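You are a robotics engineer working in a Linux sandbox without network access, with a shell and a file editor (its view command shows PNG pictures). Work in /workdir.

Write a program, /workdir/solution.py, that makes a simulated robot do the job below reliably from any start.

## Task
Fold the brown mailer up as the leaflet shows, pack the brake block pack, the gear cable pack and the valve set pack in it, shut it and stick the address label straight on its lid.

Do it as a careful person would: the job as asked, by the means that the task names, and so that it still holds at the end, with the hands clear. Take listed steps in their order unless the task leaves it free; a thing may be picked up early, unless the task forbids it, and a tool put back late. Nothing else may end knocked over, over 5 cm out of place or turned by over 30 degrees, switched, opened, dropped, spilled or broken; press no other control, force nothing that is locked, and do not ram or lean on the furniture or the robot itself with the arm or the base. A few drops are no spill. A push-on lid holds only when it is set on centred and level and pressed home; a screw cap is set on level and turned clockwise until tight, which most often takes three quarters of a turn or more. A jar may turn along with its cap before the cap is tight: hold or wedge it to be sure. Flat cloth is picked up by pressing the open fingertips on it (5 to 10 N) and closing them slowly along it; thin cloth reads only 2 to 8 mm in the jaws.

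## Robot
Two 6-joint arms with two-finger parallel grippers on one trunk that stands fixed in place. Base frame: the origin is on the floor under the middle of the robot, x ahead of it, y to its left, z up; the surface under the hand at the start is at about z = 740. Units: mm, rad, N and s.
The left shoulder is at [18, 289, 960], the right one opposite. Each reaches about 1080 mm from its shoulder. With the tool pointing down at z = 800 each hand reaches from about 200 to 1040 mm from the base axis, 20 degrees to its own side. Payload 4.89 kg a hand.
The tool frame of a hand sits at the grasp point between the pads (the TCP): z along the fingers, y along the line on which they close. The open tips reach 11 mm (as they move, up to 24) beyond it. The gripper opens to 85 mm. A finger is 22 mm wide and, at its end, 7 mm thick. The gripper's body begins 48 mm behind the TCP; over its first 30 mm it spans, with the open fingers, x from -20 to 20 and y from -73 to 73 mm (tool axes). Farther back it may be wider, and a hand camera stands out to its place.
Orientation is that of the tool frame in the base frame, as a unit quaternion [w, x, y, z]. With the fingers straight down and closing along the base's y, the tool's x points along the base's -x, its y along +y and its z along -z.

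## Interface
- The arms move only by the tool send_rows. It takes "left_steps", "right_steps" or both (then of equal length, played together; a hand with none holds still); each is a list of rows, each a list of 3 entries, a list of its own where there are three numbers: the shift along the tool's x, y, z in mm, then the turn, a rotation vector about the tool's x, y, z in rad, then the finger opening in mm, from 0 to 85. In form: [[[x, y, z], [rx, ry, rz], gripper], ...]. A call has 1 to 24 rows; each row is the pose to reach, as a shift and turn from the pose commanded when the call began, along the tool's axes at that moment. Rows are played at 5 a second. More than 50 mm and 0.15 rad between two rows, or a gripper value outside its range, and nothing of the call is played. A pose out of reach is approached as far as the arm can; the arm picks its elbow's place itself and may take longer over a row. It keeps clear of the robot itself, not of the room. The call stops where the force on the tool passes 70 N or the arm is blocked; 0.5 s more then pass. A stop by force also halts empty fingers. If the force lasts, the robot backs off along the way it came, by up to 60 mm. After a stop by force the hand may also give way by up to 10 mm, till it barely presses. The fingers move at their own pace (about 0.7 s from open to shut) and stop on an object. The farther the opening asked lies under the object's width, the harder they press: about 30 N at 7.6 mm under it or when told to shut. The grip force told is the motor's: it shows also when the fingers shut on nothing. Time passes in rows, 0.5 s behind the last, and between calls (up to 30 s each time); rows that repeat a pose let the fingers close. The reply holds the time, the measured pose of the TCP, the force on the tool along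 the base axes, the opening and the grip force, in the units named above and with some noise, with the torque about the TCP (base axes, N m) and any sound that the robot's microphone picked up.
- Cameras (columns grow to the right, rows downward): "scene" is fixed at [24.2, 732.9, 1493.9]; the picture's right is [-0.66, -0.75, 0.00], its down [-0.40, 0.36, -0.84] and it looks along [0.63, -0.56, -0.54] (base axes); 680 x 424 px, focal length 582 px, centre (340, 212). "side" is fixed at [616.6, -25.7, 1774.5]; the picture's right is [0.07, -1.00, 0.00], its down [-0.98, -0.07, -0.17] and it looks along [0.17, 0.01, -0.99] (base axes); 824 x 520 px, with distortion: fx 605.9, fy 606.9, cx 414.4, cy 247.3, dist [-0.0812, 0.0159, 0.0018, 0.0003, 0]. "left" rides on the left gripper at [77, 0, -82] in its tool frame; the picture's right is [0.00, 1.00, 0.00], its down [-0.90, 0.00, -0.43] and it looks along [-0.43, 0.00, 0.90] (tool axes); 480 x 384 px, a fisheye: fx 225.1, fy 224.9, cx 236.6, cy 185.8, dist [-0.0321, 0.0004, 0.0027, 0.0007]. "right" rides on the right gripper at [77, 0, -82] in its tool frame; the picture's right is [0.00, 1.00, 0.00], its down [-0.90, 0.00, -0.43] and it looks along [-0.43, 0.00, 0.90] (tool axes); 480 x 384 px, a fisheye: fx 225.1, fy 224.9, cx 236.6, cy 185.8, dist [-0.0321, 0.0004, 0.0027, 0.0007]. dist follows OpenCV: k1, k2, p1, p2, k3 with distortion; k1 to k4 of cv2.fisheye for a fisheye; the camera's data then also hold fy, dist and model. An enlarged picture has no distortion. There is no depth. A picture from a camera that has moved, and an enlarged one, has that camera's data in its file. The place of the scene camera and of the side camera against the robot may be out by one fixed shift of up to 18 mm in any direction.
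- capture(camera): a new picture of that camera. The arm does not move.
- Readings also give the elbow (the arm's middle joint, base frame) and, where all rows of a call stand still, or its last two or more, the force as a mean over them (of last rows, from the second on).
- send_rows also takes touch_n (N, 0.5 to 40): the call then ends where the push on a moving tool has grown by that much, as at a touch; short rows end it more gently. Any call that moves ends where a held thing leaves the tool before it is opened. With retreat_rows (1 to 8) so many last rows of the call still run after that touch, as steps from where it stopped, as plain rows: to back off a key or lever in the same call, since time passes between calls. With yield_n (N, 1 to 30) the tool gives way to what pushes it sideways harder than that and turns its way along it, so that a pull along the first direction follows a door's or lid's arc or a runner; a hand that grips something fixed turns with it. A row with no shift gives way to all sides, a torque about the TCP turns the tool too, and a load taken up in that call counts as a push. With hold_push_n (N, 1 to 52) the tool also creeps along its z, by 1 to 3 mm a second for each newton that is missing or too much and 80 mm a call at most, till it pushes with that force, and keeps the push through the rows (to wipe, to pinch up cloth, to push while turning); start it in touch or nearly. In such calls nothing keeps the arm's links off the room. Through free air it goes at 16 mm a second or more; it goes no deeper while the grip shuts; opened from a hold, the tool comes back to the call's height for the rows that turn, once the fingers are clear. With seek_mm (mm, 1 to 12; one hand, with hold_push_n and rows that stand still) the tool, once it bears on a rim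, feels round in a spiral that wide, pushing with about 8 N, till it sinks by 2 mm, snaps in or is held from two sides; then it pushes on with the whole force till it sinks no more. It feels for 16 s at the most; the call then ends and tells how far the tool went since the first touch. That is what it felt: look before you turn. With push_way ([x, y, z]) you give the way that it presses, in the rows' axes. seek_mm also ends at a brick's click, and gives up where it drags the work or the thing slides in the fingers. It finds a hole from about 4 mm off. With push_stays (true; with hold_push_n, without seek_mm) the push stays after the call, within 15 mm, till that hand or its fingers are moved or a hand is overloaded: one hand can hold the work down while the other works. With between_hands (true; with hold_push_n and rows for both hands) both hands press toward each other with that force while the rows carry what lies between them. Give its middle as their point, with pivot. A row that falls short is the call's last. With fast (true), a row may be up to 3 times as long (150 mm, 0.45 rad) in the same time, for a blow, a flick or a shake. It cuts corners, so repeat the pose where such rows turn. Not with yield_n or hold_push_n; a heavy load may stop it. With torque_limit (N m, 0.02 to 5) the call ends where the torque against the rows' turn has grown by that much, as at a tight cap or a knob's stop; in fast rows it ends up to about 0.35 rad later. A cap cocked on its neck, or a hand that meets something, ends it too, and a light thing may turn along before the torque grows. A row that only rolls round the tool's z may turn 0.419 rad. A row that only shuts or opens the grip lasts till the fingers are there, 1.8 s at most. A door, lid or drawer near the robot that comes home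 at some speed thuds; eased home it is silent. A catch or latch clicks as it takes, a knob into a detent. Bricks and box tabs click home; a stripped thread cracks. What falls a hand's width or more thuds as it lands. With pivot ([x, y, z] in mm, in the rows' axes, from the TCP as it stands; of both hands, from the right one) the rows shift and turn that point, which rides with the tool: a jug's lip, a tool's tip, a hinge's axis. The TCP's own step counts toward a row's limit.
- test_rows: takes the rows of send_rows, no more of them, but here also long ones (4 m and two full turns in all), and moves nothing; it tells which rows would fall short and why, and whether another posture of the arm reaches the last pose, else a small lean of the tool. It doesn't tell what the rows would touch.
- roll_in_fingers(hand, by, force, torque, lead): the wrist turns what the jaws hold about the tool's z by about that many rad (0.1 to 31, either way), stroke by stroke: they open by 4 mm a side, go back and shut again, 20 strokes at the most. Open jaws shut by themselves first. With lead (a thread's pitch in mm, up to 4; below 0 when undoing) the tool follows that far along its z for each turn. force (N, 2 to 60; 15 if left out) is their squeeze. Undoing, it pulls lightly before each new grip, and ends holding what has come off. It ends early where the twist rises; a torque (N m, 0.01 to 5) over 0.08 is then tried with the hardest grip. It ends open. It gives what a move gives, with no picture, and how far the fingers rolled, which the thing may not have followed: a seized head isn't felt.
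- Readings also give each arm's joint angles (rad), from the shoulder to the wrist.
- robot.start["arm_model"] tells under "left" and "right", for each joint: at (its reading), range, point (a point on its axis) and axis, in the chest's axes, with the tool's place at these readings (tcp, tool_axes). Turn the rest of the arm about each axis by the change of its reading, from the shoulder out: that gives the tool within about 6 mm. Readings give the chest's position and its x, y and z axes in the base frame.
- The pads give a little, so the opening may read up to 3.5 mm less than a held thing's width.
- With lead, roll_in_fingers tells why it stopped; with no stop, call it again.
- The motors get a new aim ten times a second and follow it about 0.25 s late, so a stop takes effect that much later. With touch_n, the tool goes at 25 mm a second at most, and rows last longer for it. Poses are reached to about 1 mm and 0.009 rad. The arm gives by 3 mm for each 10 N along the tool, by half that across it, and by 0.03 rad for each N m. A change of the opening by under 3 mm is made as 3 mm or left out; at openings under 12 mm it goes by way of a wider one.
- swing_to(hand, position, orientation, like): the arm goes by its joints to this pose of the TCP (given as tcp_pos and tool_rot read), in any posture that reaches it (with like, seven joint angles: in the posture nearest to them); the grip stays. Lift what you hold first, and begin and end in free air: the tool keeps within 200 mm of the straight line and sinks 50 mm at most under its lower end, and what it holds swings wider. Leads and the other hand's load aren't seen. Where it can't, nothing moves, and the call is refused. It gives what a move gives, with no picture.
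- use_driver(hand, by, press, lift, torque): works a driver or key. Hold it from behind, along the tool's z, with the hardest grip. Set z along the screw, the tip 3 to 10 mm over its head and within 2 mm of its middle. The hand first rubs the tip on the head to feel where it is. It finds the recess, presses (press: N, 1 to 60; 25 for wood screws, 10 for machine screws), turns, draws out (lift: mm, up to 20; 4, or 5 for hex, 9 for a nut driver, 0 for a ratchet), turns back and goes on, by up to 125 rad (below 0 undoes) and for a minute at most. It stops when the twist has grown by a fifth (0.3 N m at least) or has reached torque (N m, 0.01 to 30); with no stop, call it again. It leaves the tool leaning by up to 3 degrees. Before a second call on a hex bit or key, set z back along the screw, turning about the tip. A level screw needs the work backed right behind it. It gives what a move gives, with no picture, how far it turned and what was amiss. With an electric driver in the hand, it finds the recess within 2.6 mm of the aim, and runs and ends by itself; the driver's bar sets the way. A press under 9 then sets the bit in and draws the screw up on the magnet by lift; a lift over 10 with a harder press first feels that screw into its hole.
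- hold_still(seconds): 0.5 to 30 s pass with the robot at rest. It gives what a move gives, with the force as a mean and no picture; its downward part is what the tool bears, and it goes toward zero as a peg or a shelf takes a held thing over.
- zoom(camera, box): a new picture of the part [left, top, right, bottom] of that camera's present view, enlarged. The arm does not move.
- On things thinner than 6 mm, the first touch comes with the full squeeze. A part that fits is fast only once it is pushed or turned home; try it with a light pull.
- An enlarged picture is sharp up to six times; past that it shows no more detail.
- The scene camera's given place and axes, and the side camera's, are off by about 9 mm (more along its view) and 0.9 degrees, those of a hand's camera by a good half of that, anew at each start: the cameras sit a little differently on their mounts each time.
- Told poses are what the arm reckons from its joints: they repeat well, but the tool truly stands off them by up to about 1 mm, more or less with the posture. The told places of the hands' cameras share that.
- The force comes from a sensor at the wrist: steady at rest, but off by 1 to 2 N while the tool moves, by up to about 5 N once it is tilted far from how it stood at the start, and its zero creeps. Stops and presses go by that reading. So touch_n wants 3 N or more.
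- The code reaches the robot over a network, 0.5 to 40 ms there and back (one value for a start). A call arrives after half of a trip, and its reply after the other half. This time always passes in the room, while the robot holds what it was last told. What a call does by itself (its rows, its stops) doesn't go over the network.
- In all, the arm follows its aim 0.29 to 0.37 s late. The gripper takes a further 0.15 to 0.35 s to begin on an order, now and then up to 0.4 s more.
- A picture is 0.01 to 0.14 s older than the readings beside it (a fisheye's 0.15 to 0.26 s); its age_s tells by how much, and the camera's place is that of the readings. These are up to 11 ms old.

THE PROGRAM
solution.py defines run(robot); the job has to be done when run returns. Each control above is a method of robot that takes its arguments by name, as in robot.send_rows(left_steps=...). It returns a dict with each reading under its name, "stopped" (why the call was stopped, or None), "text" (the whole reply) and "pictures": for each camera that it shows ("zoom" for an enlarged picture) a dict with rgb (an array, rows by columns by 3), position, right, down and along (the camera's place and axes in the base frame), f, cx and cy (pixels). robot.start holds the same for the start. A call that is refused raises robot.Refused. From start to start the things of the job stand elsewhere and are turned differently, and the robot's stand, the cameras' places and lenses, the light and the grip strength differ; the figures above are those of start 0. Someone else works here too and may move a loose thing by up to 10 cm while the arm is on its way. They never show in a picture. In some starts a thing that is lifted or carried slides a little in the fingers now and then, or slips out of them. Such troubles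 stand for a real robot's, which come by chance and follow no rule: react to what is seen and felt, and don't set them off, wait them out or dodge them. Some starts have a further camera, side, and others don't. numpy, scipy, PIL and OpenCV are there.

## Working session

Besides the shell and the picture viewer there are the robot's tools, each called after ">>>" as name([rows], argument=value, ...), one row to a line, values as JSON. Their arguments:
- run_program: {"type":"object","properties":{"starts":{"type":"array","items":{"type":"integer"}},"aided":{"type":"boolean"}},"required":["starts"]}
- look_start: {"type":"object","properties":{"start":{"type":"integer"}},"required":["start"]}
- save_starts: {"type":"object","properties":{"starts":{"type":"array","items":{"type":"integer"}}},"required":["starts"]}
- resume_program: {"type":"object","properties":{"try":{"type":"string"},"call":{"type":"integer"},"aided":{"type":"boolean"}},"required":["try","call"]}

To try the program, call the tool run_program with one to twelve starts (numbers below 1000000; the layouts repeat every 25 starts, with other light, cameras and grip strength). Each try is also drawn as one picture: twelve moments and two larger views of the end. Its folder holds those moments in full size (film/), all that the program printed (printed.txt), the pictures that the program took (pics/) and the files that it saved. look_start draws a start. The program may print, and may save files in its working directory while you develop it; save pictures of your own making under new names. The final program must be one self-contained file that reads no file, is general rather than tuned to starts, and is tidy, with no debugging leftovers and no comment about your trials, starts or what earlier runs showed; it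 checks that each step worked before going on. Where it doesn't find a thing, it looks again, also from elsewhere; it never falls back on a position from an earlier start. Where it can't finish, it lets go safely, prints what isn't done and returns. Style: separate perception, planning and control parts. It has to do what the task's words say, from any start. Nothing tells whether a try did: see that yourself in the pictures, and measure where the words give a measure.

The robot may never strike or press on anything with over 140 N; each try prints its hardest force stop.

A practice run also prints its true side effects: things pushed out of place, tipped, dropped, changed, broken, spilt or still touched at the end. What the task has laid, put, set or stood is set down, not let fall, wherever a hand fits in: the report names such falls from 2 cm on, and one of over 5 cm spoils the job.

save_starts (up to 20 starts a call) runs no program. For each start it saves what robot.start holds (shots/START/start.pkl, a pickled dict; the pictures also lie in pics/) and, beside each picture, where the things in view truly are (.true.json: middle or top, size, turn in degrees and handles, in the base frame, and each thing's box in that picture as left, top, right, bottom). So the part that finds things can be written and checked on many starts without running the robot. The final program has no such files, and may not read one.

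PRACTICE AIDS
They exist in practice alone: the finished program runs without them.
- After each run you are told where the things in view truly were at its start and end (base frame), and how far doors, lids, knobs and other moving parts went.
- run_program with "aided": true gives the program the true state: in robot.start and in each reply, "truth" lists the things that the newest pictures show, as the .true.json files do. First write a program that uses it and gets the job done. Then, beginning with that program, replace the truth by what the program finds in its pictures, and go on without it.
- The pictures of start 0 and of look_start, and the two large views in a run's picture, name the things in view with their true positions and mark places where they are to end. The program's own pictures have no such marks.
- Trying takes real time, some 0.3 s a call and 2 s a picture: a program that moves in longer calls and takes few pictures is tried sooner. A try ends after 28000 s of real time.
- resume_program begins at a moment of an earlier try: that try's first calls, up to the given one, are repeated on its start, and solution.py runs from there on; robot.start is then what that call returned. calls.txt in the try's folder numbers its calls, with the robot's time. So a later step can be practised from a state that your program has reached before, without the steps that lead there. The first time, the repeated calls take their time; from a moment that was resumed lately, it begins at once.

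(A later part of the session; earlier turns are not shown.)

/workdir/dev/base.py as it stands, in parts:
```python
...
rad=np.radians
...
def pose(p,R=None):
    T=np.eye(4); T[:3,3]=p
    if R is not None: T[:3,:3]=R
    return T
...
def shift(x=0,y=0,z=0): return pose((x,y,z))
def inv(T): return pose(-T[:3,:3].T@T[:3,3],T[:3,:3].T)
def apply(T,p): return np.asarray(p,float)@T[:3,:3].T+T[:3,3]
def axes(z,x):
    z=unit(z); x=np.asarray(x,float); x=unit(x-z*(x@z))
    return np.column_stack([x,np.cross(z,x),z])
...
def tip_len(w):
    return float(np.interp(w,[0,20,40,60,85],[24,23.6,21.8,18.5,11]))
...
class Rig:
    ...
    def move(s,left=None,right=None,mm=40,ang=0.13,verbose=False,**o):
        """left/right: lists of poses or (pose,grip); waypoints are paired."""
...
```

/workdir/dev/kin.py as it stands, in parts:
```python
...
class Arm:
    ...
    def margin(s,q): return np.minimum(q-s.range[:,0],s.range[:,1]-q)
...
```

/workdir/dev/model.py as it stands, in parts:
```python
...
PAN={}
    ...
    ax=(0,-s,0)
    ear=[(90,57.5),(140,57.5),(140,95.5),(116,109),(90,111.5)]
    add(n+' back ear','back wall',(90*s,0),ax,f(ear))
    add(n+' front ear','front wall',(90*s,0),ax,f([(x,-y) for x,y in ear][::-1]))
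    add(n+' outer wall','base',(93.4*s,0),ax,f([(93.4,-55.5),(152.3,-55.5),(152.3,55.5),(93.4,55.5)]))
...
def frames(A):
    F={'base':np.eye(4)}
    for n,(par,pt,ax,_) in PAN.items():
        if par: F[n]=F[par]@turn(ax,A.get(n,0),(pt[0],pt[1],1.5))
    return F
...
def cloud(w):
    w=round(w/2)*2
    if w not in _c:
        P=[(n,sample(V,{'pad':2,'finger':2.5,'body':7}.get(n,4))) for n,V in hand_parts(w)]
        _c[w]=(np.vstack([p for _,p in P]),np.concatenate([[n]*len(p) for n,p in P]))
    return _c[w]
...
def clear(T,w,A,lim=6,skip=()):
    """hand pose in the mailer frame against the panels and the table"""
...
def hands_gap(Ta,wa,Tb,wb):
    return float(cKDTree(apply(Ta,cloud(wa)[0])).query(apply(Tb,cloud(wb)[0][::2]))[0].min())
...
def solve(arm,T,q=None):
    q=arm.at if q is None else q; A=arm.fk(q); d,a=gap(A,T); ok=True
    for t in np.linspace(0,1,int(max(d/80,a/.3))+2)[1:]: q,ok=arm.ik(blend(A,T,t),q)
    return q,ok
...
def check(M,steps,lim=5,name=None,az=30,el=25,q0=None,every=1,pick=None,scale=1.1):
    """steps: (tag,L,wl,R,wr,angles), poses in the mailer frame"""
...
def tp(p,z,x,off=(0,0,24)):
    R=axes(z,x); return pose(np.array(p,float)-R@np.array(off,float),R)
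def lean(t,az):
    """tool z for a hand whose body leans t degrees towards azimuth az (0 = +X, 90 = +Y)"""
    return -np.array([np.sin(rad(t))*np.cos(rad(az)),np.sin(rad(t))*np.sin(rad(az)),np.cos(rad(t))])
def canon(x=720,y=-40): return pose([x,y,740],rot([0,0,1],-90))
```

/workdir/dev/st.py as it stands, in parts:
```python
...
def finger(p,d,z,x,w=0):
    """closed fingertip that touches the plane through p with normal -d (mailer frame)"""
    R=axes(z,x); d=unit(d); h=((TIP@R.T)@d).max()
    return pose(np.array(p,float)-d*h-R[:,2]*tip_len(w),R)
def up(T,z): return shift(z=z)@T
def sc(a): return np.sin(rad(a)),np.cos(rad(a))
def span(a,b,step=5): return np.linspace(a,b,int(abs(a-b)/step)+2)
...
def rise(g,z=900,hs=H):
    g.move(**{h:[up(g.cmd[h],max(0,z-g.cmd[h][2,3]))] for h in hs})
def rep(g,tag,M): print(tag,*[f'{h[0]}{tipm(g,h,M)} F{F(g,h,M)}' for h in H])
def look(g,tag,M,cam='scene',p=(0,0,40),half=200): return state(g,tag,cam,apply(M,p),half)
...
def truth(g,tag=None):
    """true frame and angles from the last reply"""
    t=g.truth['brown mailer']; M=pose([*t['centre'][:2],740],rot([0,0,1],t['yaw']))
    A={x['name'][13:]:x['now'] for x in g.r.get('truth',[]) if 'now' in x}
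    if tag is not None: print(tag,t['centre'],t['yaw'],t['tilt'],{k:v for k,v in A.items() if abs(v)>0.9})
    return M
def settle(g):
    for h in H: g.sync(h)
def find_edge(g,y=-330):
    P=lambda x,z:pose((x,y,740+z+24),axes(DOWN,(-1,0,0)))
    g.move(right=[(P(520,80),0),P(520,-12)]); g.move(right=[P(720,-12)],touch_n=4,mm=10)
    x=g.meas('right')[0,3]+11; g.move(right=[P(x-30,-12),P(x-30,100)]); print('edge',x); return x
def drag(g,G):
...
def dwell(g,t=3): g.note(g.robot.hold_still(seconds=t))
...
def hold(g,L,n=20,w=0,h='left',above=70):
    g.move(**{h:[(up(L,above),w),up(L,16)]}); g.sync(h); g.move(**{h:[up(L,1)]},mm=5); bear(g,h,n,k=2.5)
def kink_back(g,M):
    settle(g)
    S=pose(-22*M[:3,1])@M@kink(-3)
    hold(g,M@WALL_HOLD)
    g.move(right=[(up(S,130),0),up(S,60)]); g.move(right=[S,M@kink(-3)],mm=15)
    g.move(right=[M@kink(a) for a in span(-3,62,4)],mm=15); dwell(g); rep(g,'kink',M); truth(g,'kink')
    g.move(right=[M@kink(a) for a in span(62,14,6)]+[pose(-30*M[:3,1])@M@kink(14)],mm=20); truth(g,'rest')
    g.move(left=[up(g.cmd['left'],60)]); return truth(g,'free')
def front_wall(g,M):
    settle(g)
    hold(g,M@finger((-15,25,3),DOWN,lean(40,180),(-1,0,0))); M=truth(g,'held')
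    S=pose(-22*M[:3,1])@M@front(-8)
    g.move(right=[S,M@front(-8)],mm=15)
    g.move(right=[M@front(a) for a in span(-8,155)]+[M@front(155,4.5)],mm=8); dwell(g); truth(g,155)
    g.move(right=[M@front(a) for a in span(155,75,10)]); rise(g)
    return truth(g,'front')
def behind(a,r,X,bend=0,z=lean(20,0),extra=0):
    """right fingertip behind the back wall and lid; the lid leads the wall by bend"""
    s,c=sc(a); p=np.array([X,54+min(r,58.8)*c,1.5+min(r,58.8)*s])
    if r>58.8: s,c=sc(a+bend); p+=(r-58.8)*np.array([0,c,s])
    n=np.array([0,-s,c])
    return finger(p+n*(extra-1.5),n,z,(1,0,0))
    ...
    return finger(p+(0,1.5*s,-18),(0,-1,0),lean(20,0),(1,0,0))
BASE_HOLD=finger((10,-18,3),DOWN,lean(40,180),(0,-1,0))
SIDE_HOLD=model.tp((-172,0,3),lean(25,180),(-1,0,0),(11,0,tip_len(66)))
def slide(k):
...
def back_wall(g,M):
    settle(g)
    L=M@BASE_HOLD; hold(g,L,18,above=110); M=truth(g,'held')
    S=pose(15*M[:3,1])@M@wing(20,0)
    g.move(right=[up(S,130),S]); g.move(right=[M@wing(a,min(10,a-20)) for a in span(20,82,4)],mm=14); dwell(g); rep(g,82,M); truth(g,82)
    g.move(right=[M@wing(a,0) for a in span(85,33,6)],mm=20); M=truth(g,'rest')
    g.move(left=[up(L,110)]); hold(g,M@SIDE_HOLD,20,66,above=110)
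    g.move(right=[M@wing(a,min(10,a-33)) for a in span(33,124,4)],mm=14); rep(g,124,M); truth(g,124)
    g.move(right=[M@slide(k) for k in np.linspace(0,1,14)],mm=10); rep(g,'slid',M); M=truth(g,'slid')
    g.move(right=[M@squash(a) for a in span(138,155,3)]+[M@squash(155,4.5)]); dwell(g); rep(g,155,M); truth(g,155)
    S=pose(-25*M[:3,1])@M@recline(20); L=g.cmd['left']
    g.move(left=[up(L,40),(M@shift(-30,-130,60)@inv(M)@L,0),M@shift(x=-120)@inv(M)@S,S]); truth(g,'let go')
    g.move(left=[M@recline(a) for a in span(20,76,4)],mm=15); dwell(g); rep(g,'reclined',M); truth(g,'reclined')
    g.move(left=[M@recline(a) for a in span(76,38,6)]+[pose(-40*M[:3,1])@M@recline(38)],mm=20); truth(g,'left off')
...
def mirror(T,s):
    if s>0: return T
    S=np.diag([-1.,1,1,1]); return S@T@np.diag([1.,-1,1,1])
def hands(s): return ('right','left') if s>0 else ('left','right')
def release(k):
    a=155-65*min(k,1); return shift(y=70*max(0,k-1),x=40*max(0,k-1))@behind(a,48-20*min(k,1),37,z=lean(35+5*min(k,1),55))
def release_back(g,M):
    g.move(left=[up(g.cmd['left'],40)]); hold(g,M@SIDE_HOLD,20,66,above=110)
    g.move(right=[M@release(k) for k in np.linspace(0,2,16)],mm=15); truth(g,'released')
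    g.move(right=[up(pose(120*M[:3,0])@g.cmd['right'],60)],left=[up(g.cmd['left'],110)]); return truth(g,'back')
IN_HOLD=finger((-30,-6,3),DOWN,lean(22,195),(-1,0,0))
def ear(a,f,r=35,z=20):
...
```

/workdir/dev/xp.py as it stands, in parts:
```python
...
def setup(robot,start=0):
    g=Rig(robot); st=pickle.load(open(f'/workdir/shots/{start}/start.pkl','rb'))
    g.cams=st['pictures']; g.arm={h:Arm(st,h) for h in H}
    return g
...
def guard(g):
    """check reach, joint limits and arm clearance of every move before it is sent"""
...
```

```bash
cd /workdir/dev; cat >> model.py <<'E'
def inside(Q,poly):
    e=np.roll(poly,-1,0)-poly; D=Q[:,None,:2]-poly
    return (e[:,0]*D[...,1]-e[:,1]*D[...,0]>=0).all(1)
def against(A,name,p,side,z,x,w=0,finger=0,extra=0):
    """hand whose fingertip rests on a panel at p (flat blank coordinates); side -1 outer face, +1 inner face"""
    F=frames(A)[name]; R=axes(z,x); face=1.5+1.5*side
    T=pose(apply(F,(*p,face))-R@(0,finger*(w/2+3),tip_len(w)),R)
    P,N=cloud(w); k=((N=='pad')|(N=='finger'))&(P[:,1]*finger>=0)
    Q=apply(inv(F)@T,P[k]); Q=Q[inside(Q,PAN[name][3])]
    return pose(F[:3,2]*side*((side*(face-Q[:,2])).max()-extra))@T
def worst(T,w,A,target=(),lim=14):
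    c=clear(T,w,A,lim,[(p,n) for p in('pad','finger') for n in target])
    return min([(v,k) for k,v in c.items()],default=(lim,''))
def reach(k,T,Ms=(canon(620,-20),canon(730,-20))):
    m=9
    for M in Ms:
        q,ok=solve(ARMS[k],M@T); m=min(m,ARMS[k].margin(q).min() if ok else -1,abs(np.sin(q[4]))*2-.3)
    return m
def search(fn,states,k=1,leans=(0,10,20,30,40),azs=range(-180,180,30),rolls=range(-180,180,30),top=6,other=None,lim=14):
    """fn(state,z,x)->(T,w,A,targets); one orientation for all states"""
    out=[]
    for t in leans:
        for az in (azs if t else [0]):
            for r in rolls:
                z=lean(t,az); x=np.array([np.cos(rad(r)),np.sin(rad(r)),0]); b=(lim,'')
                for s in states:
                    T,w,A,tg=fn(s,z,x); c=worst(T,w,A,tg,lim); b=min(b,(c[0],f'{c[1]}@{s}'))
                    if b[0]<0.5: break
                if b[0]>=0.5: out.append((b,t,az,r))
    out.sort(key=lambda o:(-o[0][0],o[1])); n=0
    for b,t,az,r in out:
        z=lean(t,az); x=np.array([np.cos(rad(r)),np.sin(rad(r)),0]); P=[fn(s,z,x) for s in (states[0],states[-1])]
        m=min(reach(k,p[0]) for p in P)
        if m<0.15: continue
        gp=min(hands_gap(p[0],p[1],*other) for p in P) if other else 99
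        if gp<15: continue
        print(f'  lean {t} az {az} cam {r}: {b} reach {m:.2f} gap {gp:.0f}'); n+=1
        if n>=top: break
E
cat > t1.py <<'E'
from st import *
from model import *
import time
A0={'front wall':87,'back wall':88,'lid':-22,'left front ear':-25,'right front ear':-25,'left back ear':-25,'right back ear':-25}
t=time.time()
A1={**A0,'left front ear':90,'left back ear':90,'right front ear':90,'right back ear':90}
print('hold'); search(lambda s,z,x:(against(A1,'base',s,1,z,x),0,A1,['base']),[(-30,0)],k=0,azs=(150,180,210),leans=(10,20,30),top=8)
print(time.time()-t)
def f(a,z,x):
    A={**A0,'right back ear':a}; return against(A,'right back ear',(125,76),-1,z,x),0,A,['right back ear']
for S in ([-35,20],[20,80],[80,135],[135]): print('back',S); search(f,S,azs=range(-120,61,30),top=4)
def f(a,z,x):
    A={**A0,'right back ear':90,'right front ear':a}; return against(A,'right front ear',(125,-76),-1,z,x),0,A,['right front ear']
for S in ([-35,50,90,135],[135]): print('front',S); search(f,S,azs=range(-120,61,30),top=5)
print(time.time()-t)
E
python3 t1.py
```

```text
hold
  lean 10 az 210 cam -120: (13.8, 'knuckle/left back ear@(-30, 0)') reach 1.09 gap 99
  lean 10 az 180 cam -120: (9.9, 'knuckle/left back ear@(-30, 0)') reach 1.06 gap 99
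  lean 10 az 180 cam -60: (9.7, 'knuckle/left front ear@(-30, 0)') reach 1.06 gap 99
  lean 10 az 150 cam -60: (8.6, 'box/lid@(-30, 0)') reach 1.03 gap 99
  lean 10 az 180 cam -90: (8.2, 'knuckle/left front ear@(-30, 0)') reach 1.06 gap 99
  lean 10 az 150 cam -90: (7.9, 'knuckle/left back ear@(-30, 0)') reach 1.03 gap 99
  lean 10 az 210 cam -90: (7.7, 'knuckle/left front ear@(-30, 0)') reach 1.09 gap 99
  lean 10 az 210 cam -60: (7.5, 'knuckle/left front ear@(-30, 0)') reach 1.09 gap 99
1.4073693752288818
back [-35, 20]
  lean 40 az 30 cam -150: (11.8, 'knuckle/right back ear@-35') reach 0.76 gap 99
  lean 40 az 30 cam 30: (9.2, 'box/right lid wing@-35') reach 0.76 gap 99
  lean 40 az 30 cam -120: (7.1, 'knuckle/right lid wing@20') reach 0.75 gap 99
  lean 40 az 30 cam 60: (7.1, 'knuckle/right lid wing@20') reach 0.18 gap 99
back [20, 80]
  lean 40 az 0 cam -60: (13.5, 'pad/right outer wall@20') reach 0.97 gap 99
  lean 40 az 0 cam -180: (13.4, 'pad/right outer wall@20') reach 0.97 gap 99
  lean 40 az 0 cam 0: (13.4, 'pad/right outer wall@20') reach 0.97 gap 99
  lean 40 az 0 cam -30: (12.1, 'pad/right outer wall@20') reach 0.97 gap 99
back [80, 135]
  lean 30 az -60 cam -120: (14, '') reach 0.78 gap 99
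  lean 30 az -60 cam -90: (14, '') reach 0.78 gap 99
  lean 30 az -60 cam -60: (14, '') reach 0.78 gap 99
  lean 30 az -60 cam 60: (14, '') reach 0.69 gap 99
back [135]
  lean 20 az -120 cam -90: (14, '') reach 1.07 gap 99
  lean 20 az -90 cam -90: (14, '') reach 0.97 gap 99
  lean 20 az -90 cam -60: (14, '') reach 0.97 gap 99
  lean 20 az -60 cam -180: (14, '') reach 0.93 gap 99
front [-35, 50, 90, 135]
  lean 20 az 0 cam -90: (6.4, 'knuckle/right front ear@-35') reach 0.73 gap 99
  lean 30 az 0 cam -90: (6.4, 'knuckle/right front ear@-35') reach 0.67 gap 99
  lean 20 az 0 cam -180: (6.2, 'knuckle/right front ear@-35') reach 0.72 gap 99
  lean 20 az 0 cam 0: (6.2, 'knuckle/right front ear@-35') reach 0.72 gap 99
  lean 30 az 0 cam 0: (6.1, 'knuckle/right front ear@-35') reach 0.67 gap 99
front [135]
  lean 40 az 0 cam -120: (14, '') reach 0.87 gap 99
  lean 40 az 0 cam 60: (14, '') reach 0.37 gap 99
  lean 30 az 0 cam 60: (13.5, 'knuckle/right front ear@135') reach 0.48 gap 99
  lean 40 az 0 cam -90: (13.4, 'knuckle/right front ear@135') reach 0.87 gap 99
  lean 30 az 0 cam -120: (13.2, 'knuckle/right front ear@135') reach 0.91 gap 99
42.83458471298218
```

```bash
cd /workdir/dev; python3 - <<'E'
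s=open('st.py').read()
i=s.index("IN_HOLD=")
s=s[:i]+'''from model import against
def cam(r): return np.array([sc(r)[1],sc(r)[0],0])
UP={'front wall':88,'back wall':88,'lid':-22}
IN_HOLD=against({},'base',(-36,0),1,lean(11,205),cam(-115))
def ear(a,f,r=35,z=22):
    """f=1 back ear, -1 front ear"""
    n='right back ear' if f>0 else 'right front ear'
    t=lean(40,np.interp(a,[-35,20,80,135],[30,5,-10,-50])) if f>0 else lean(np.interp(a,[60,135],[24,34]),0)
    return against({**UP,n:a},n,(90+r,f*(54+z)),-1,t,cam(-105))
def ears(g,M,s,top=135):
    w,o=hands(s); settle(g)
    hold(g,M@mirror(IN_HOLD,s),20,h=o,above=130); M=truth(g,'held')
    P=lambda T:M@mirror(T,s)
    for f in(1,-1):
        S=shift(x=35,y=8*f)@ear(-35,f)
        g.move(**{w:[(up(P(shift(x=50)@S),90),0),P(S)]})
        g.move(**{w:[P(ear(a,f)) for a in span(-35,top,8)]},mm=14); dwell(g); rep(g,top,M); truth(g,top)
        g.move(**{w:[P(ear(a,f)) for a in span(top,70,12)]+[P(shift(x=60,z=70)@ear(70,f))]},mm=25); truth(g,'rest')
    g.move(**{o:[up(g.cmd[o],130)]}); return truth(g,'ears')
def lift(a):
    az=np.interp(a,[10,55,88],[-90,-50,0]); t=np.interp(a,[55,88],[45,25]); y=np.interp(a,[10,30,60,88],[-52,-44,-40,-8])
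    return against({'right outer wall':a},'right outer wall',(138,y),-1,lean(t,az),cam(-90))
def chain(b): return {'right outer wall':90,'right wall top':min(b,90),'right inner wall':max(b-90,0)}
def roll(b,r=34):
    """pose and opening"""
    z=lean(np.interp(b,[0,60,110,150],[25,15,8,0]),0); w=50
    for i in range(3):
        R=axes(z,cam(-90)); f=1 if R[0,1]<0 else -1
        T=against(chain(b),'right inner wall',(159.1+r,-8),-1,z,cam(-90),w,f)
        if b<85: break
        w+=95.5-apply(T,(0,-f*w/2,tip_len(w)))[0]; w=max(w,0)
    return T,w
'''
open('st.py','w').write(s)
E
cat > t1.py <<'E'
from st import *
from model import *
A0={'front wall':87,'back wall':88,'lid':-22,'left front ear':-25,'right front ear':-25,'left back ear':-25,'right back ear':-25}
A1={**A0,'left front ear':90,'left back ear':90,'right front ear':90,'right back ear':90}
S=[]
for a in (-35,0,45,90,135): S.append((a,IN_HOLD,0,ear(a,1),0,{**A0,'right back ear':a}))
for a in (-35,0,45,90,135): S.append((a,IN_HOLD,0,ear(a,-1),0,{**A0,'right back ear':90,'right front ear':a}))
check(canon(730,-20),S); S=[]
for a in (-8,10,25,40,55,70,88): S.append((a,IN_HOLD,0,lift(a),0,{**A1,'right outer wall':a}))
for b in (0,30,60,90,110,130,150,170,180): T,w=roll(b); S.append(((b,round(w)),IN_HOLD,0,T,w,{**A1,**chain(b)}))
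check(canon(620,-20),S,name='t',pick=(1,4,7,10,12,15),az=10)
E
python3 t1.py | sed 's/L m[^|]*|//'
```

```text
Traceback (most recent call last):
  File "/workdir/dev/t1.py", line 6, in <module>
    for a in (-35,0,45,90,135): S.append((a,IN_HOLD,0,ear(a,1),0,{**A0,'right back ear':a}))
                                                      ~~~^^^^^
TypeError: 'list' object is not callable
```

View /workdir/pics/t.png

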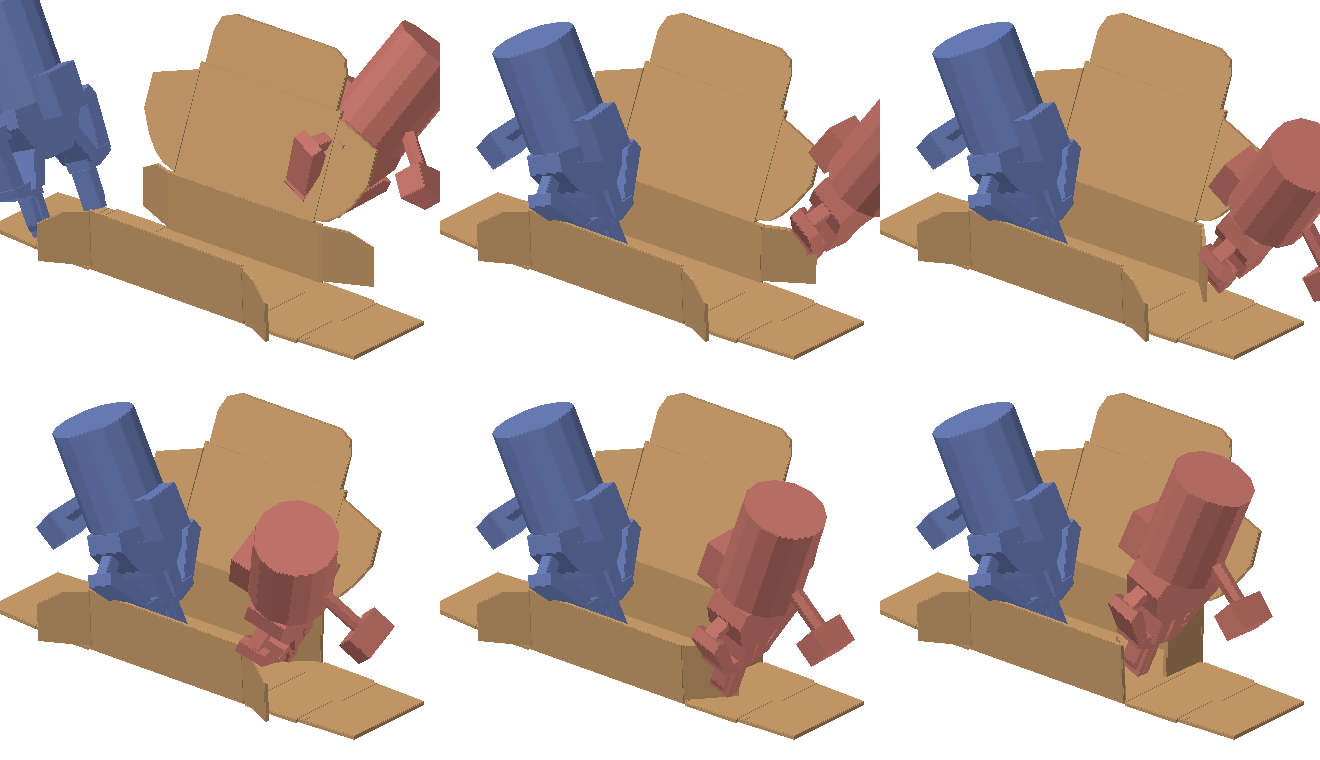

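```bash
cd /workdir/dev; sed -i 's/^    ear=\[(90,57.5)/    EAR=[(90,57.5)/; s/f(ear))/f(EAR))/; s/for x,y in ear\]/for x,y in EAR]/' model.py; python3 t1.py | sed 's/L m[^|]*|//'; python3 t1.py | head -1
```

```text
-35  R m0.76(j3) w0.98 {pad/right back ear: 0.2, finger/right back ear: 0.0} | gap 144
0  R m0.99(j2) w0.90 {pad/right back ear: 0.0, finger/right back ear: 3.5, knuckle/right lid wing: -1.4} | gap 146
45  R m1.11(j2) w0.87 {pad/right back ear: -0.0, finger/right back ear: 4.0} | gap 127
90  R m1.15(j2) w0.91 {pad/right back ear: 0.0, finger/right back ear: 2.0} | gap 92
135  R m1.06(j3) w1.23 {pad/right back ear: -0.0, finger/right back ear: 2.5} | gap 42
-35  R m1.02(j3) w1.15 {pad/right front ear: -0.1, finger/right front ear: 1.7} | gap 90
0  R m1.07(j3) w1.15 {pad/right front ear: -0.8, finger/right front ear: 1.0} | gap 99
45  R m1.17(j3) w1.15 {pad/right front ear: -0.3, finger/right front ear: -0.2} | gap 93
90  R m1.22(j2) w1.08 {pad/right front ear: 0.0, finger/right front ear: 0.3} | gap 75
135  R m1.19(j2) w0.98 {pad/right front ear: 0.3, finger/right front ear: 4.4} | gap 59
-8  R m0.59(j3) w1.83 {pad/right outer wall: -0.0, finger/right outer wall: 2.5, cam/table: -11.7, knuckle/table: -8.5} | gap 103
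10  R m0.56(j3) w1.82 {pad/right outer wall: 0.0, finger/right outer wall: 2.3, cam/table: 2.2} | gap 101
25  R m0.51(j3) w1.56 {pad/right outer wall: 0.1, finger/right outer wall: 0.0, pad/right wall top: 4.3} | gap 110
40  R m0.48(j3) w1.32 {finger/right outer wall: 0.0, pad/right wall top: 2.8, finger/right wall top: 0.1, pad/right inner wall: 2.5, finger/right inner wall: 3.7} | gap 120
55  R m0.49(j3) w1.12 {finger/right outer wall: -0.0, finger/right wall top: -0.2, knuckle/right inner wall: -1.0, finger/right inner wall: -0.4} | gap 121
70  R m0.65(j3) w1.03 {pad/right outer wall: 3.1, finger/right outer wall: 0.0, finger/right wall top: 0.5, palm/right inner wall: 4.3, knuckle/right inner wall: -1.5, finger/right inner wall: 2.0} | gap 106
88  R m0.95(j3) w1.14 {pad/right outer wall: 1.1, finger/right outer wall: 0.0, finger/right wall top: 0.2, knuckle/right inner wall: -1.5, finger/right inner wall: 2.2} | gap 80
(0, 50)  R m0.95(j3) w1.14 {pad/right inner wall: 0.9, finger/right inner wall: 0.0} | gap 83
(30, 50)  R m1.00(j3) w1.22 {pad/right inner wall: -0.0, finger/right inner wall: 2.4} | gap 60
(60, 50)  R m1.04(j3) w1.31 {pad/right inner wall: 0.0} | gap 41
(90, 41)  R m1.07(j3) w1.39 {pad/right front ear: 4.3, pad/right outer wall: 0.2, pad/right wall top: 2.6, pad/right inner wall: 0.0} | gap 23
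(110, 39)  R m1.08(j3) w1.44 {pad/right front ear: 4.4, pad/right outer wall: 1.0, pad/right wall top: 4.4, pad/right inner wall: -0.0} | gap 18
(130, 34)  R m1.10(j3) w1.50 {pad/right back ear: 4.4, pad/right front ear: 3.8, pad/right outer wall: 0.4, pad/right wall top: 3.3, pad/right inner wall: 0.0} | gap 16
(150, 27)  R m1.13(j3) w1.57 {pad/right back ear: 4.2, pad/right front ear: 3.6, pad/right outer wall: 0.2, pad/right wall top: 1.7, pad/right inner wall: -0.0} | gap 14
(170, 16)  R m1.12(j3) w1.57 {pad/right back ear: 4.3, pad/right front ear: 3.8, pad/right outer wall: 0.4, knuckle/right outer wall: 4.8, pad/right wall top: 1.9, knuckle/right wall top: 3.8, pad/right inner wall: -0.0} | gap 17
(180, 11)  R m1.11(j3) w1.57 {pad/right back ear: 3.9, pad/right front ear: 3.4, pad/right outer wall: 0.2, knuckle/right outer wall: 3.5, pad/right wall top: 1.5, knuckle/right wall top: 2.5, pad/right inner wall: 0.0, knuckle/right inner wall: 3.5} | gap 19
-35 L m1.09(j2) w1.43 {pad/base: 0.0} | R m0.76(j3) w0.98 {finger/right back ear: 0.0, pad/right back ear: 0.2} | gap 144
```

```bash
cd /workdir/dev; python3 - <<'E'
s=open('st.py').read()
s=s.replace("BASE_HOLD=finger((10,-18,3)","BASE_HOLD=finger((10,-7,3)").replace("model.tp((-172,0,3),lean(25,180),(-1,0,0),(11,0,tip_len(66)))","model.tp((-172,9,3),lean(25,180),(-1,0,0),(11,0,tip_len(56)))").replace("SIDE_HOLD,20,66","SIDE_HOLD,20,56").replace("hold(g,L,18,above=110)","hold(g,L,21,above=110)")
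s=s.replace("t=lean(40,np.interp(a,[-35,20,80,135],[30,5,-10,-50]))","t=lean(np.interp(a,[20,80],[45,40]),np.interp(a,[-35,20,80,135],[30,5,-10,-50]))").replace("-1,t,cam(-105))","-1,t,cam(np.interp(a,[0,80],[-125,-100]) if f>0 else -100))")
s=s.replace("az=np.interp(a,[10,55,88],[-90,-50,0]); t=np.interp(a,[55,88],[45,25]); y=np.interp(a,[10,30,60,88],[-52,-44,-40,-8])","az=np.interp(a,[10,55,88],[-90,-50,0]); t=np.interp(a,[10,50,65,88],[45,52,52,36]); y=np.interp(a,[10,30,60,88],[-52,-45,-44,-8])")
s=s.replace("against({},'base',(-36,0),1,lean(11,205),cam(-115))","against({},'base',(-38,2),1,lean(11,205),cam(-122))")
s=s.replace('''    a=155-65*min(k,1); return shift(y=70*max(0,k-1),x=40*max(0,k-1))@behind(a,48-20*min(k,1),37,z=lean(35+5*min(k,1),55))''','''    a=155-65*min(k,1); return shift(y=45*max(0,k-1),x=70*max(0,k-1))@behind(a,48-20*min(k,1),37,z=lean(35,55))''')
s+='''def side(g,M,s,held=False):
    w,o=hands(s); settle(g)
    hold(g,M@mirror(IN_HOLD,s),20,h=o,above=130); M=truth(g,'held')
    P=lambda T:M@mirror(T,s)
    S=shift(y=-25)@lift(-8)
    g.move(**{w:[(up(P(shift(x=40)@S),130),0),P(S)]})
    g.move(**{w:[P(lift(a)) for a in span(-8,88,4)]},mm=12); rep(g,88,M); truth(g,88)
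    g.move(**{w:[(P(roll(0)[0]),50)]},mm=8); rep(g,'slid',M); M=truth(g,'slid')
    for b0,b1 in((0,60),(60,90),(90,120),(120,150),(150,170),(170,180)):
        g.move(**{w:[(P(roll(b)[0]),roll(b)[1]) for b in span(b0,b1,5)]},mm=8); rep(g,b1,M); truth(g,b1)
    g.move(**{w:[(None,0),(None,0)]}); print(g.r[w+'_grip_width'],g.r[w+'_finger_force']); truth(g,'shut')
    g.move(**{w:[(None,45)]}); truth(g,'open')
'''
open('st.py','w').write(s)
E
python3 t1.py | sed 's/L m[^|]*|//' | grep -n "knuckle[^,}]*: -\|gap 1\?[0-9]$"; cat > ../solution.py <<'E'
import sys,os,time
sys.path.insert(0,'/workdir/dev')
from st import *
def run(robot):
    g=guard(setup(robot)); M=truth(g,'start')
    e=find_edge(g); M=drag(g,model.canon(e+39,-10))
    look(g,'look',M,'side',half=260)
    M=kink_back(g,M); M=front_wall(g,M); back_wall(g,M); M=release_back(g,truth(g))
    look(g,'look',M,'side',half=260)
    M=ears(g,M,1); rise(g,930); M=ears(g,M,-1); rise(g,930)
    look(g,'look',M,'side',half=260)
E
```

```text
11:-8  R m0.59(j3) w1.83 {finger/right outer wall: 2.5, pad/right outer wall: -0.0, cam/table: -11.7, knuckle/table: -8.5} | gap 105
16:70  R m0.58(j3) w0.81 {finger/right outer wall: 0.0, pad/right outer wall: 0.5, finger/right wall top: 1.0, finger/right inner wall: 3.6, knuckle/right inner wall: -1.5} | gap 116
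24:(150, 27)  R m1.13(j3) w1.57 {pad/right back ear: 4.2, pad/right front ear: 3.6, pad/right outer wall: 0.2, pad/right wall top: 1.7, pad/right inner wall: -0.0} | gap 18
```

>>> run_program(starts=[0], aided=true)

```text
start 0: the program ran to its end; ended at 249 s after 94 calls; force stops 0; side effects: none; picture: runs/029_start0/film.png
truly, at the start (base frame, mm): brown mailer middle [746.0, -34.0, 741.0], turned -92.0 degrees; brake block pack middle [907.0, -231.0, 749.0], turned -174.0 degrees; brown mailer inside top [750.0, -35.0, 743.0], turned -92.0 degrees; gear cable pack middle [697.0, -347.0, 748.0], turned 96.0 degrees; valve set pack middle [807.0, -354.0, 748.0], turned -116.0 degrees; address label middle [879.0, 333.0, 800.0], turned -57.0 degrees; brown mailer left front ear middle [668.0, 82.0, 741.0], turned to -0.0 degrees (shut 90.0, open 0.0); brown mailer front wall middle [663.0, -32.0, 741.0], turned to 0.0 degrees (shut 90.0, open 0.0); brown mailer left outer wall middle [750.0, 89.0, 741.0], turned to -0.0 degrees (shut 90.0, open 0.0); brown mailer left wall top middle [751.0, 121.0, 741.0], turned to 0.0 degrees (shut 90.0, open 0.0); brown mailer left inner wall middle [752.0, 154.0, 741.0], turned to 0.0 degrees (shut 90.0, open 0.0); brown mailer left back ear middle [832.0, 77.0, 741.0], turned to 0.0 degrees (shut 90.0, open 0.0); brown mailer right front ear middle [660.0, -145.0, 741.0], turned to -0.0 degrees (shut 90.0, open 0.0); brown mailer back wall middle [830.0, -37.0, 741.0], turned to -0.0 degrees (shut 90.0, open 0.0); brown mailer right outer wall middle [742.0, -157.0, 741.0], turned to -0.0 degrees (shut 90.0, open 0.0); brown mailer right inner wall middle [740.0, -222.0, 741.0], turned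 to 0.0 degrees (shut 90.0, open 0.0)
truly, at the end (base frame, mm): brown mailer middle [632.0, -10.0, 741.0], turned -90.0 degrees; brake block pack middle [907.0, -231.0, 749.0], turned -174.0 degrees; brown mailer inside top [636.0, -10.0, 743.0], turned -90.0 degrees; gear cable pack middle [697.0, -347.0, 748.0], turned 96.0 degrees; valve set pack middle [807.0, -354.0, 748.0], turned -116.0 degrees; address label middle [879.0, 333.0, 800.0], turned -57.0 degrees; brown mailer lid middle [716.0, -10.0, 847.0], turned to -20.5 degrees (shut 90.0, open 0.0); brown mailer tuck flap middle [752.0, -10.0, 917.0], turned to -1.2 degrees (shut 90.0, open 0.0); brown mailer right lid wing middle [716.0, -114.0, 848.0], turned to 0.6 degrees (shut 90.0, open 0.0); brown mailer left lid wing middle [716.0, 93.0, 847.0], turned to 0.1 degrees (shut 90.0, open 0.0); brown mailer right front ear middle [597.0, -106.0, 772.0], turned to 75.8 degrees (shut 90.0, open 0.0); brown mailer right back ear middle [666.0, -106.0, 772.0], turned to 74.6 degrees (shut 90.0, open 0.0); brown mailer front wall middle [574.0, -10.0, 770.0], turned to 82.7 degrees (shut 90.0, open 0.0); brown mailer back wall middle [689.0, -10.0, 771.0], turned to 83.7 degrees (shut 90.0, open 0.0); brown mailer left front ear middle [597.0, 86.0, 772.0], turned to 75.7 degrees (shut 90.0, open 0.0); brown mailer left back ear middle [666.0, 87.0, 772.0], turned to 73.7 degrees (shut 90.0, open 0.0)
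truly, parts that move: brown mailer left front ear turns from 90 (shut) to 0 (open) degrees: -0 at the start, -50.1 to 132.5 on the way, 75.7 at the end; brown mailer front wall turns from 90 (shut) to 0 (open) degrees: 0 at the start, 0 to 152.5 on the way, 82.7 at the end; brown mailer left outer wall turns from 90 (shut) to 0 (open) degrees: -0 at the start, -0.1 to 0.8 on the way, 0.1 at the end; brown mailer left wall top turns from 90 (shut) to 0 (open) degrees: 0 at the start, -0.7 to 0.6 on the way, -0.6 at the end; brown mailer left inner wall turns from 90 (shut) to 0 (open) degrees: 0 at the start, 0 to 0.8 on the way, 0.5 at the end; brown mailer left back ear turns from 90 (shut) to 0 (open) degrees: 0 at the start, -53.9 to 129.3 on the way, 73.7 at the end; brown mailer right front ear turns from 90 (shut) to 0 (open) degrees: -0 at the start, -50.1 to 132.8 on the way, 75.8 at the end; brown mailer back wall turns from 90 (shut) to 0 (open) degrees: -0 at the start, -0 to 154.7 on the way, 83.7 at the end
held [632.0, -10.0, 741.0] -90.0 0 {'back wall': 89.9, 'front wall': 84.0, 'left back ear': -29.3, 'left front ear': -24.4, 'lid': -20.9, 'right back ear': -29.3}
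135 l[-37.5   2.5   3.9] F[-2.2 -4.9 18.7] r[72.2 22.5 24.7] F[1.9 0.5 0.8]
135 [632.0, -10.0, 741.0] -90.0 0 {'right back ear': 130.7, 'back wall': 86.3, 'front wall': 84.0, 'right front ear': -24.3, 'left back ear': -29.2, 'left front ear': -24.3}
rest [632.0, -10.0, 741.0] -90.0 0 {'back wall': 83.2, 'front wall': 84.0, 'left back ear': -29.2, 'left front ear': -24.3, 'lid': -20.5}
135 l[-37.4   2.9   4.1] F[-1.8 -3.8 18.5] r[ 74.8 -21.2  25. ] F[0.9 1.7 1.2]
135 [632.0, -10.0, 741.0] -90.0 0 {'right front ear': 132.7, 'right back ear': 74.6, 'back wall': 83.2, 'front wall': 86.2, 'left front ear': -24.3, 'left back ear': -29.2}
rest [632.0, -10.0, 741.0] -90.0 0 {'back wall': 83.2, 'front wall': 82.6, 'left back ear': -29.2, 'left front ear': -24.3, 'right front ear': 75.9, 'lid': -20.5}
ears [632.0, -10.0, 742.0] -90.0 0 {'lid': -20.5, 'right front ear': 75.9, 'tuck flap': -1.3, 'right back ear': 74.6, 'back wall': 83.2}
bear right [-2.6, -1.2, 18.0] 2
held [632.0, -10.0, 741.0] -90.0 0 {'right front ear': 75.9, 'right back ear': 74.6, 'front wall': 82.6, 'back wall': 83.2, 'lid': -20.5, 'tuck flap': -1.3}
135 l[-72.3  22.9  25.5] F[-1.6 -1.2  0.2] r[37.9  2.1  4. ] F[-0.6 -0.9 17.9]
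135 [632.0, -10.0, 741.0] -90.0 0 {'left back ear': 129.2, 'right front ear': 75.9, 'right back ear': 74.6, 'back wall': 85.4, 'front wall': 82.6, 'left front ear': -24.3}
rest [632.0, -10.0, 741.0] -90.0 0 {'right front ear': 75.9, 'right back ear': 74.6, 'front wall': 82.6, 'back wall': 83.7, 'left back ear': 73.8}
135 l[-75.  -20.9  25.1] F[-2.1 -0.4 -0.4] r[37.9  2.2  4. ] F[-0.1 -0.3 17.9]
135 [632.0, -10.0, 741.0] -90.0 0 {'left front ear': 132.5, 'left back ear': 73.7, 'right front ear': 75.9, 'right back ear': 74.6, 'front wall': 86.5, 'back wall': 83.7}
rest [632.0, -10.0, 741.0] -90.0 0 {'right front ear': 75.8, 'right back ear': 74.6, 'front wall': 82.7, 'back wall': 83.7, 'left front ear': 75.7, 'lid': -20.5}
ears [632.0, -10.0, 741.0] -90.0 0 {'lid': -20.5, 'left front ear': 75.7, 'tuck flap': -1.2, 'right front ear': 75.8, 'right back ear': 74.6, 'left back ear': 73.7}
look [([632.0, -10.0, 741.0], -90.0, 0)] {'lid': -20.5, 'tuck flap': -1.2, 'right lid wing': 0.6, 'right front ear': 75.8, 'right back ear': 74.6, 'front wall': 82.7, 'back wall': 83.7, 'left front ear': 75.7, 'left back ear': 73.7}
```

```bash
cd /workdir/dev; grep -n zoom ../runs/029_start0/calls.txt; sed -i 's/def ears(g,M,s,top=135)/def ears(g,M,s,top=149)/; s/np.interp(a,\[-35,20,80,135\],\[30,5,-10,-50\])/np.interp(a,[-35,20,80,150],[30,5,-10,-55])/; s/lean(np.interp(a,\[60,135\],\[24,34\]),0)/lean(np.interp(a,[60,150],[24,38]),np.interp(a,[110,150],[0,12]))/' st.py; cat > t2.py <<'E'
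from st import *
from model import *
A0={'front wall':87,'back wall':88,'lid':-22,'left front ear':-25,'right front ear':-25,'left back ear':-25,'right back ear':-25}
S=[]
for a in (0,135,150): S.append((a,IN_HOLD,0,ear(a,1),0,{**A0,'right back ear':a}))
for a in (120,135,150): S.append((a,IN_HOLD,0,ear(a,-1),0,{**A0,'right back ear':92,'right front ear':a}))
check(canon(730,-20),S,lim=10)
E
python3 t2.py | sed 's/L m[^|]*|//'; cat > ../solution.py <<'E'
import sys,os,time
sys.path.insert(0,'/workdir/dev')
from st import *
def run(robot):
    g=guard(setup(robot)); M=truth(g,'start')
    M=ears(g,M,1); rise(g,930); M=ears(g,M,-1); rise(g,930)
    look(g,'look',M,'side',half=260)
    side(g,M,1)
E
```

```text
10:10 21.0 s zoom
61:61 160.0 s zoom
94:94 249.0 s zoom
0  R m0.97(j2) w0.83 {pad/right back ear: 0.0, finger/right back ear: 2.1} | gap 149
135  R m1.07(j3) w1.17 {pad/right back ear: 0.0, finger/right back ear: 2.9} | gap 50
150  R m1.08(j3) w1.30 {pad/right back ear: 0.0, finger/right back ear: 4.0} | gap 35
120  R m1.19(j2) w0.99 {pad/right front ear: 0.2, finger/right front ear: 3.1} | gap 71
135  R m1.17(j2) w0.95 {pad/right front ear: 0.3, finger/right front ear: 4.3} | gap 65
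150  R m1.16(j2) w0.92 {pad/right front ear: 0.4, finger/right front ear: 5.3} | gap 59
```

>>> resume_program(try="029_start0", call=60, aided=true)

```text
start 0: the program ran to its end; ended at 252 s after 33 calls; force stops 0; side effects: none; picture: runs/030_start0/film.png
truly, at the start (base frame, mm): brown mailer middle [746.0, -34.0, 741.0], turned -92.0 degrees; brake block pack middle [907.0, -231.0, 749.0], turned -174.0 degrees; brown mailer inside top [750.0, -35.0, 743.0], turned -92.0 degrees; gear cable pack middle [697.0, -347.0, 748.0], turned 96.0 degrees; valve set pack middle [807.0, -354.0, 748.0], turned -116.0 degrees; address label middle [879.0, 333.0, 800.0], turned -57.0 degrees; brown mailer left front ear middle [668.0, 82.0, 741.0], turned to -0.0 degrees (shut 90.0, open 0.0); brown mailer front wall middle [663.0, -32.0, 741.0], turned to 0.0 degrees (shut 90.0, open 0.0); brown mailer left outer wall middle [750.0, 89.0, 741.0], turned to -0.0 degrees (shut 90.0, open 0.0); brown mailer left wall top middle [751.0, 121.0, 741.0], turned to 0.0 degrees (shut 90.0, open 0.0); brown mailer left inner wall middle [752.0, 154.0, 741.0], turned to 0.0 degrees (shut 90.0, open 0.0); brown mailer left back ear middle [832.0, 77.0, 741.0], turned to 0.0 degrees (shut 90.0, open 0.0); brown mailer right front ear middle [660.0, -145.0, 741.0], turned to -0.0 degrees (shut 90.0, open 0.0); brown mailer back wall middle [830.0, -37.0, 741.0], turned to -0.0 degrees (shut 90.0, open 0.0); brown mailer right outer wall middle [742.0, -157.0, 741.0], turned to -0.0 degrees (shut 90.0, open 0.0); brown mailer right inner wall middle [740.0, -222.0, 741.0], turned to 0.0 degrees (shut 90.0, open 0.0)
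truly, at the end (base frame, mm): brown mailer middle [632.0, -10.0, 741.0], turned -90.0 degrees; brake block pack middle [907.0, -231.0, 749.0], turned -174.0 degrees; brown mailer inside top [636.0, -10.0, 743.0], turned -90.0 degrees; gear cable pack middle [697.0, -347.0, 748.0], turned 96.0 degrees; valve set pack middle [807.0, -354.0, 748.0], turned -116.0 degrees; address label middle [879.0, 333.0, 800.0], turned -57.0 degrees; brown mailer lid middle [722.0, -10.0, 845.0], turned to -20.6 degrees (shut 90.0, open 0.0); brown mailer tuck flap middle [762.0, -10.0, 912.0], turned to -1.2 degrees (shut 90.0, open 0.0); brown mailer right lid wing middle [722.0, -114.0, 845.0], turned to 0.6 degrees (shut 90.0, open 0.0); brown mailer left lid wing middle [723.0, 93.0, 845.0], turned to 0.1 degrees (shut 90.0, open 0.0); brown mailer right front ear middle [596.0, -103.0, 773.0], turned to 82.8 degrees (shut 90.0, open 0.0); brown mailer right back ear middle [667.0, -104.0, 773.0], turned to 81.0 degrees (shut 90.0, open 0.0); brown mailer front wall middle [573.0, -10.0, 770.0], turned to 80.3 degrees (shut 90.0, open 0.0); brown mailer back wall middle [691.0, -10.0, 771.0], turned to 80.3 degrees (shut 90.0, open 0.0); brown mailer left front ear middle [596.0, 83.0, 773.0], turned to 82.4 degrees (shut 90.0, open 0.0); brown mailer left back ear middle [668.0, 84.0, 773.0], turned to 80.5 degrees (shut 90.0, open 0.0)
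truly, parts that move: brown mailer left front ear turns from 90 (shut) to 0 (open) degrees: -0 at the start, -50.1 to 144.4 on the way, 82.4 at the end; brown mailer front wall turns from 90 (shut) to 0 (open) degrees: 0 at the start, 0 to 152.5 on the way, 80.3 at the end; brown mailer left outer wall turns from 90 (shut) to 0 (open) degrees: -0 at the start, -0.1 to 0.8 on the way, 0.1 at the end; brown mailer left wall top turns from 90 (shut) to 0 (open) degrees: 0 at the start, -0.7 to 0.6 on the way, -0.6 at the end; brown mailer left inner wall turns from 90 (shut) to 0 (open) degrees: 0 at the start, 0 to 0.8 on the way, 0.5 at the end; brown mailer left back ear turns from 90 (shut) to 0 (open) degrees: 0 at the start, -53.9 to 140.9 on the way, 80.5 at the end; brown mailer right front ear turns from 90 (shut) to 0 (open) degrees: -0 at the start, -50.1 to 145 on the way, 82.8 at the end; brown mailer back wall turns from 90 (shut) to 0 (open) degrees: -0 at the start, -0 to 154.7 on the way, 80.3 at the end
 wall': 84.0, 'left back ear': -29.3, 'left front ear': -24.4, 'lid': -20.9, 'right back ear': -29.3}
149 l[-37.8   1.8   3.9] F[-2.7 -4.9 19. ] r[65.8 26.8 25. ] F[1.5 0.8 1.5]
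149 [632.0, -10.0, 741.0] -90.0 0 {'right back ear': 141.3, 'front wall': 84.0, 'back wall': 81.4, 'right front ear': -24.3, 'left front ear': -24.3, 'left back ear': -29.2}
rest [632.0, -10.0, 741.0] -90.0 0 {'front wall': 84.0, 'back wall': 80.8, 'left front ear': -24.3, 'left back ear': -29.2, 'right back ear': 81.0}
149 l[-37.7   2.3   3.9] F[-2.1 -3.8 18.8] r[ 66.6 -25.9  24.6] F[0.7 0.8 1.5]
149 [632.0, -10.0, 741.0] -90.0 0 {'right front ear': 144.6, 'right back ear': 81.0, 'back wall': 80.8, 'front wall': 82.3, 'left front ear': -24.3, 'left back ear': -29.2}
rest [632.0, -10.0, 741.0] -90.0 0 {'back wall': 80.8, 'front wall': 81.1, 'left back ear': -29.2, 'left front ear': -24.3, 'right front ear': 82.8, 'lid': -20.5}
ears [632.0, -10.0, 741.0] -90.0 0 {'lid': -20.5, 'right front ear': 82.8, 'right back ear': 81.0, 'tuck flap': -1.3, 'back wall': 80.8, 'front wall': 81.1}
bear right [-4.1, -1.6, 18.1] 2
held [632.0, -10.0, 741.0] -90.0 0 {'right front ear': 82.8, 'right back ear': 81.0, 'front wall': 81.1, 'back wall': 80.8, 'lid': -20.5, 'tuck flap': -1.3}
149 l[-65.2  27.2  25.1] F[-1.  -0.4  0.1] r[37.8  2.2  3.8] F[ 1.3 -3.3 17.9]
149 [632.0, -10.0, 741.0] -90.0 0 {'left back ear': 140.7, 'right front ear': 82.8, 'right back ear': 81.0, 'front wall': 81.1, 'back wall': 81.2, 'left front ear': -24.3}
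rest [632.0, -10.0, 741.0] -90.0 0 {'right front ear': 82.8, 'right back ear': 81.0, 'front wall': 81.1, 'back wall': 80.3, 'left back ear': 80.5}
149 l[-66.  -25.9  25.6] F[-1.6 -0.4 -0.5] r[37.9  2.5  4.2] F[ 1.2 -2.4 17.8]
149 [632.0, -10.0, 741.0] -90.0 0 {'left front ear': 144.1, 'left back ear': 80.5, 'right front ear': 82.8, 'right back ear': 81.0, 'front wall': 81.0, 'back wall': 80.3}
rest [632.0, -10.0, 741.0] -90.0 0 {'right front ear': 82.8, 'right back ear': 81.0, 'front wall': 80.3, 'back wall': 80.3, 'left front ear': 82.4, 'lid': -20.6}
ears [632.0, -10.0, 741.0] -90.0 0 {'lid': -20.6, 'left front ear': 82.4, 'right front ear': 82.8, 'right back ear': 81.0, 'left back ear': 80.5, 'front wall': 80.3}
look [([632.0, -10.0, 741.0], -90.0, 0)] {'lid': -20.6, 'tuck flap': -1.2, 'right lid wing': 0.6, 'right front ear': 82.8, 'right back ear': 81.0, 'front wall': 80.3, 'back wall': 80.3, 'left front ear': 82.4, 'left back ear': 80.5}
ARMS MEET 0 2.659464485774112
```

```bash
cd /workdir/dev; tail -2 ../runs/030_start0/calls.txt; cat >> st.py <<'E'
STANDBY=model.tp((190,-30,150),lean(10,0),cam(-100))
def standby(g,M,hs=H): g.move(**{h:[(M@mirror(STANDBY,1 if h=='right' else -1),0)] for h in hs})
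E
cat > ../solution.py <<'E'
import sys,os,time
sys.path.insert(0,'/workdir/dev')
from st import *
def run(robot):
    g=guard(setup(robot)); M=model.canon(632,-10); standby(g,M)
    look(g,'look',M,'side',p=(90,0,30),half=70)
    side(g,M,1)
E
```

```text
92 251.9 s send_rows
93 251.9 s zoom
```

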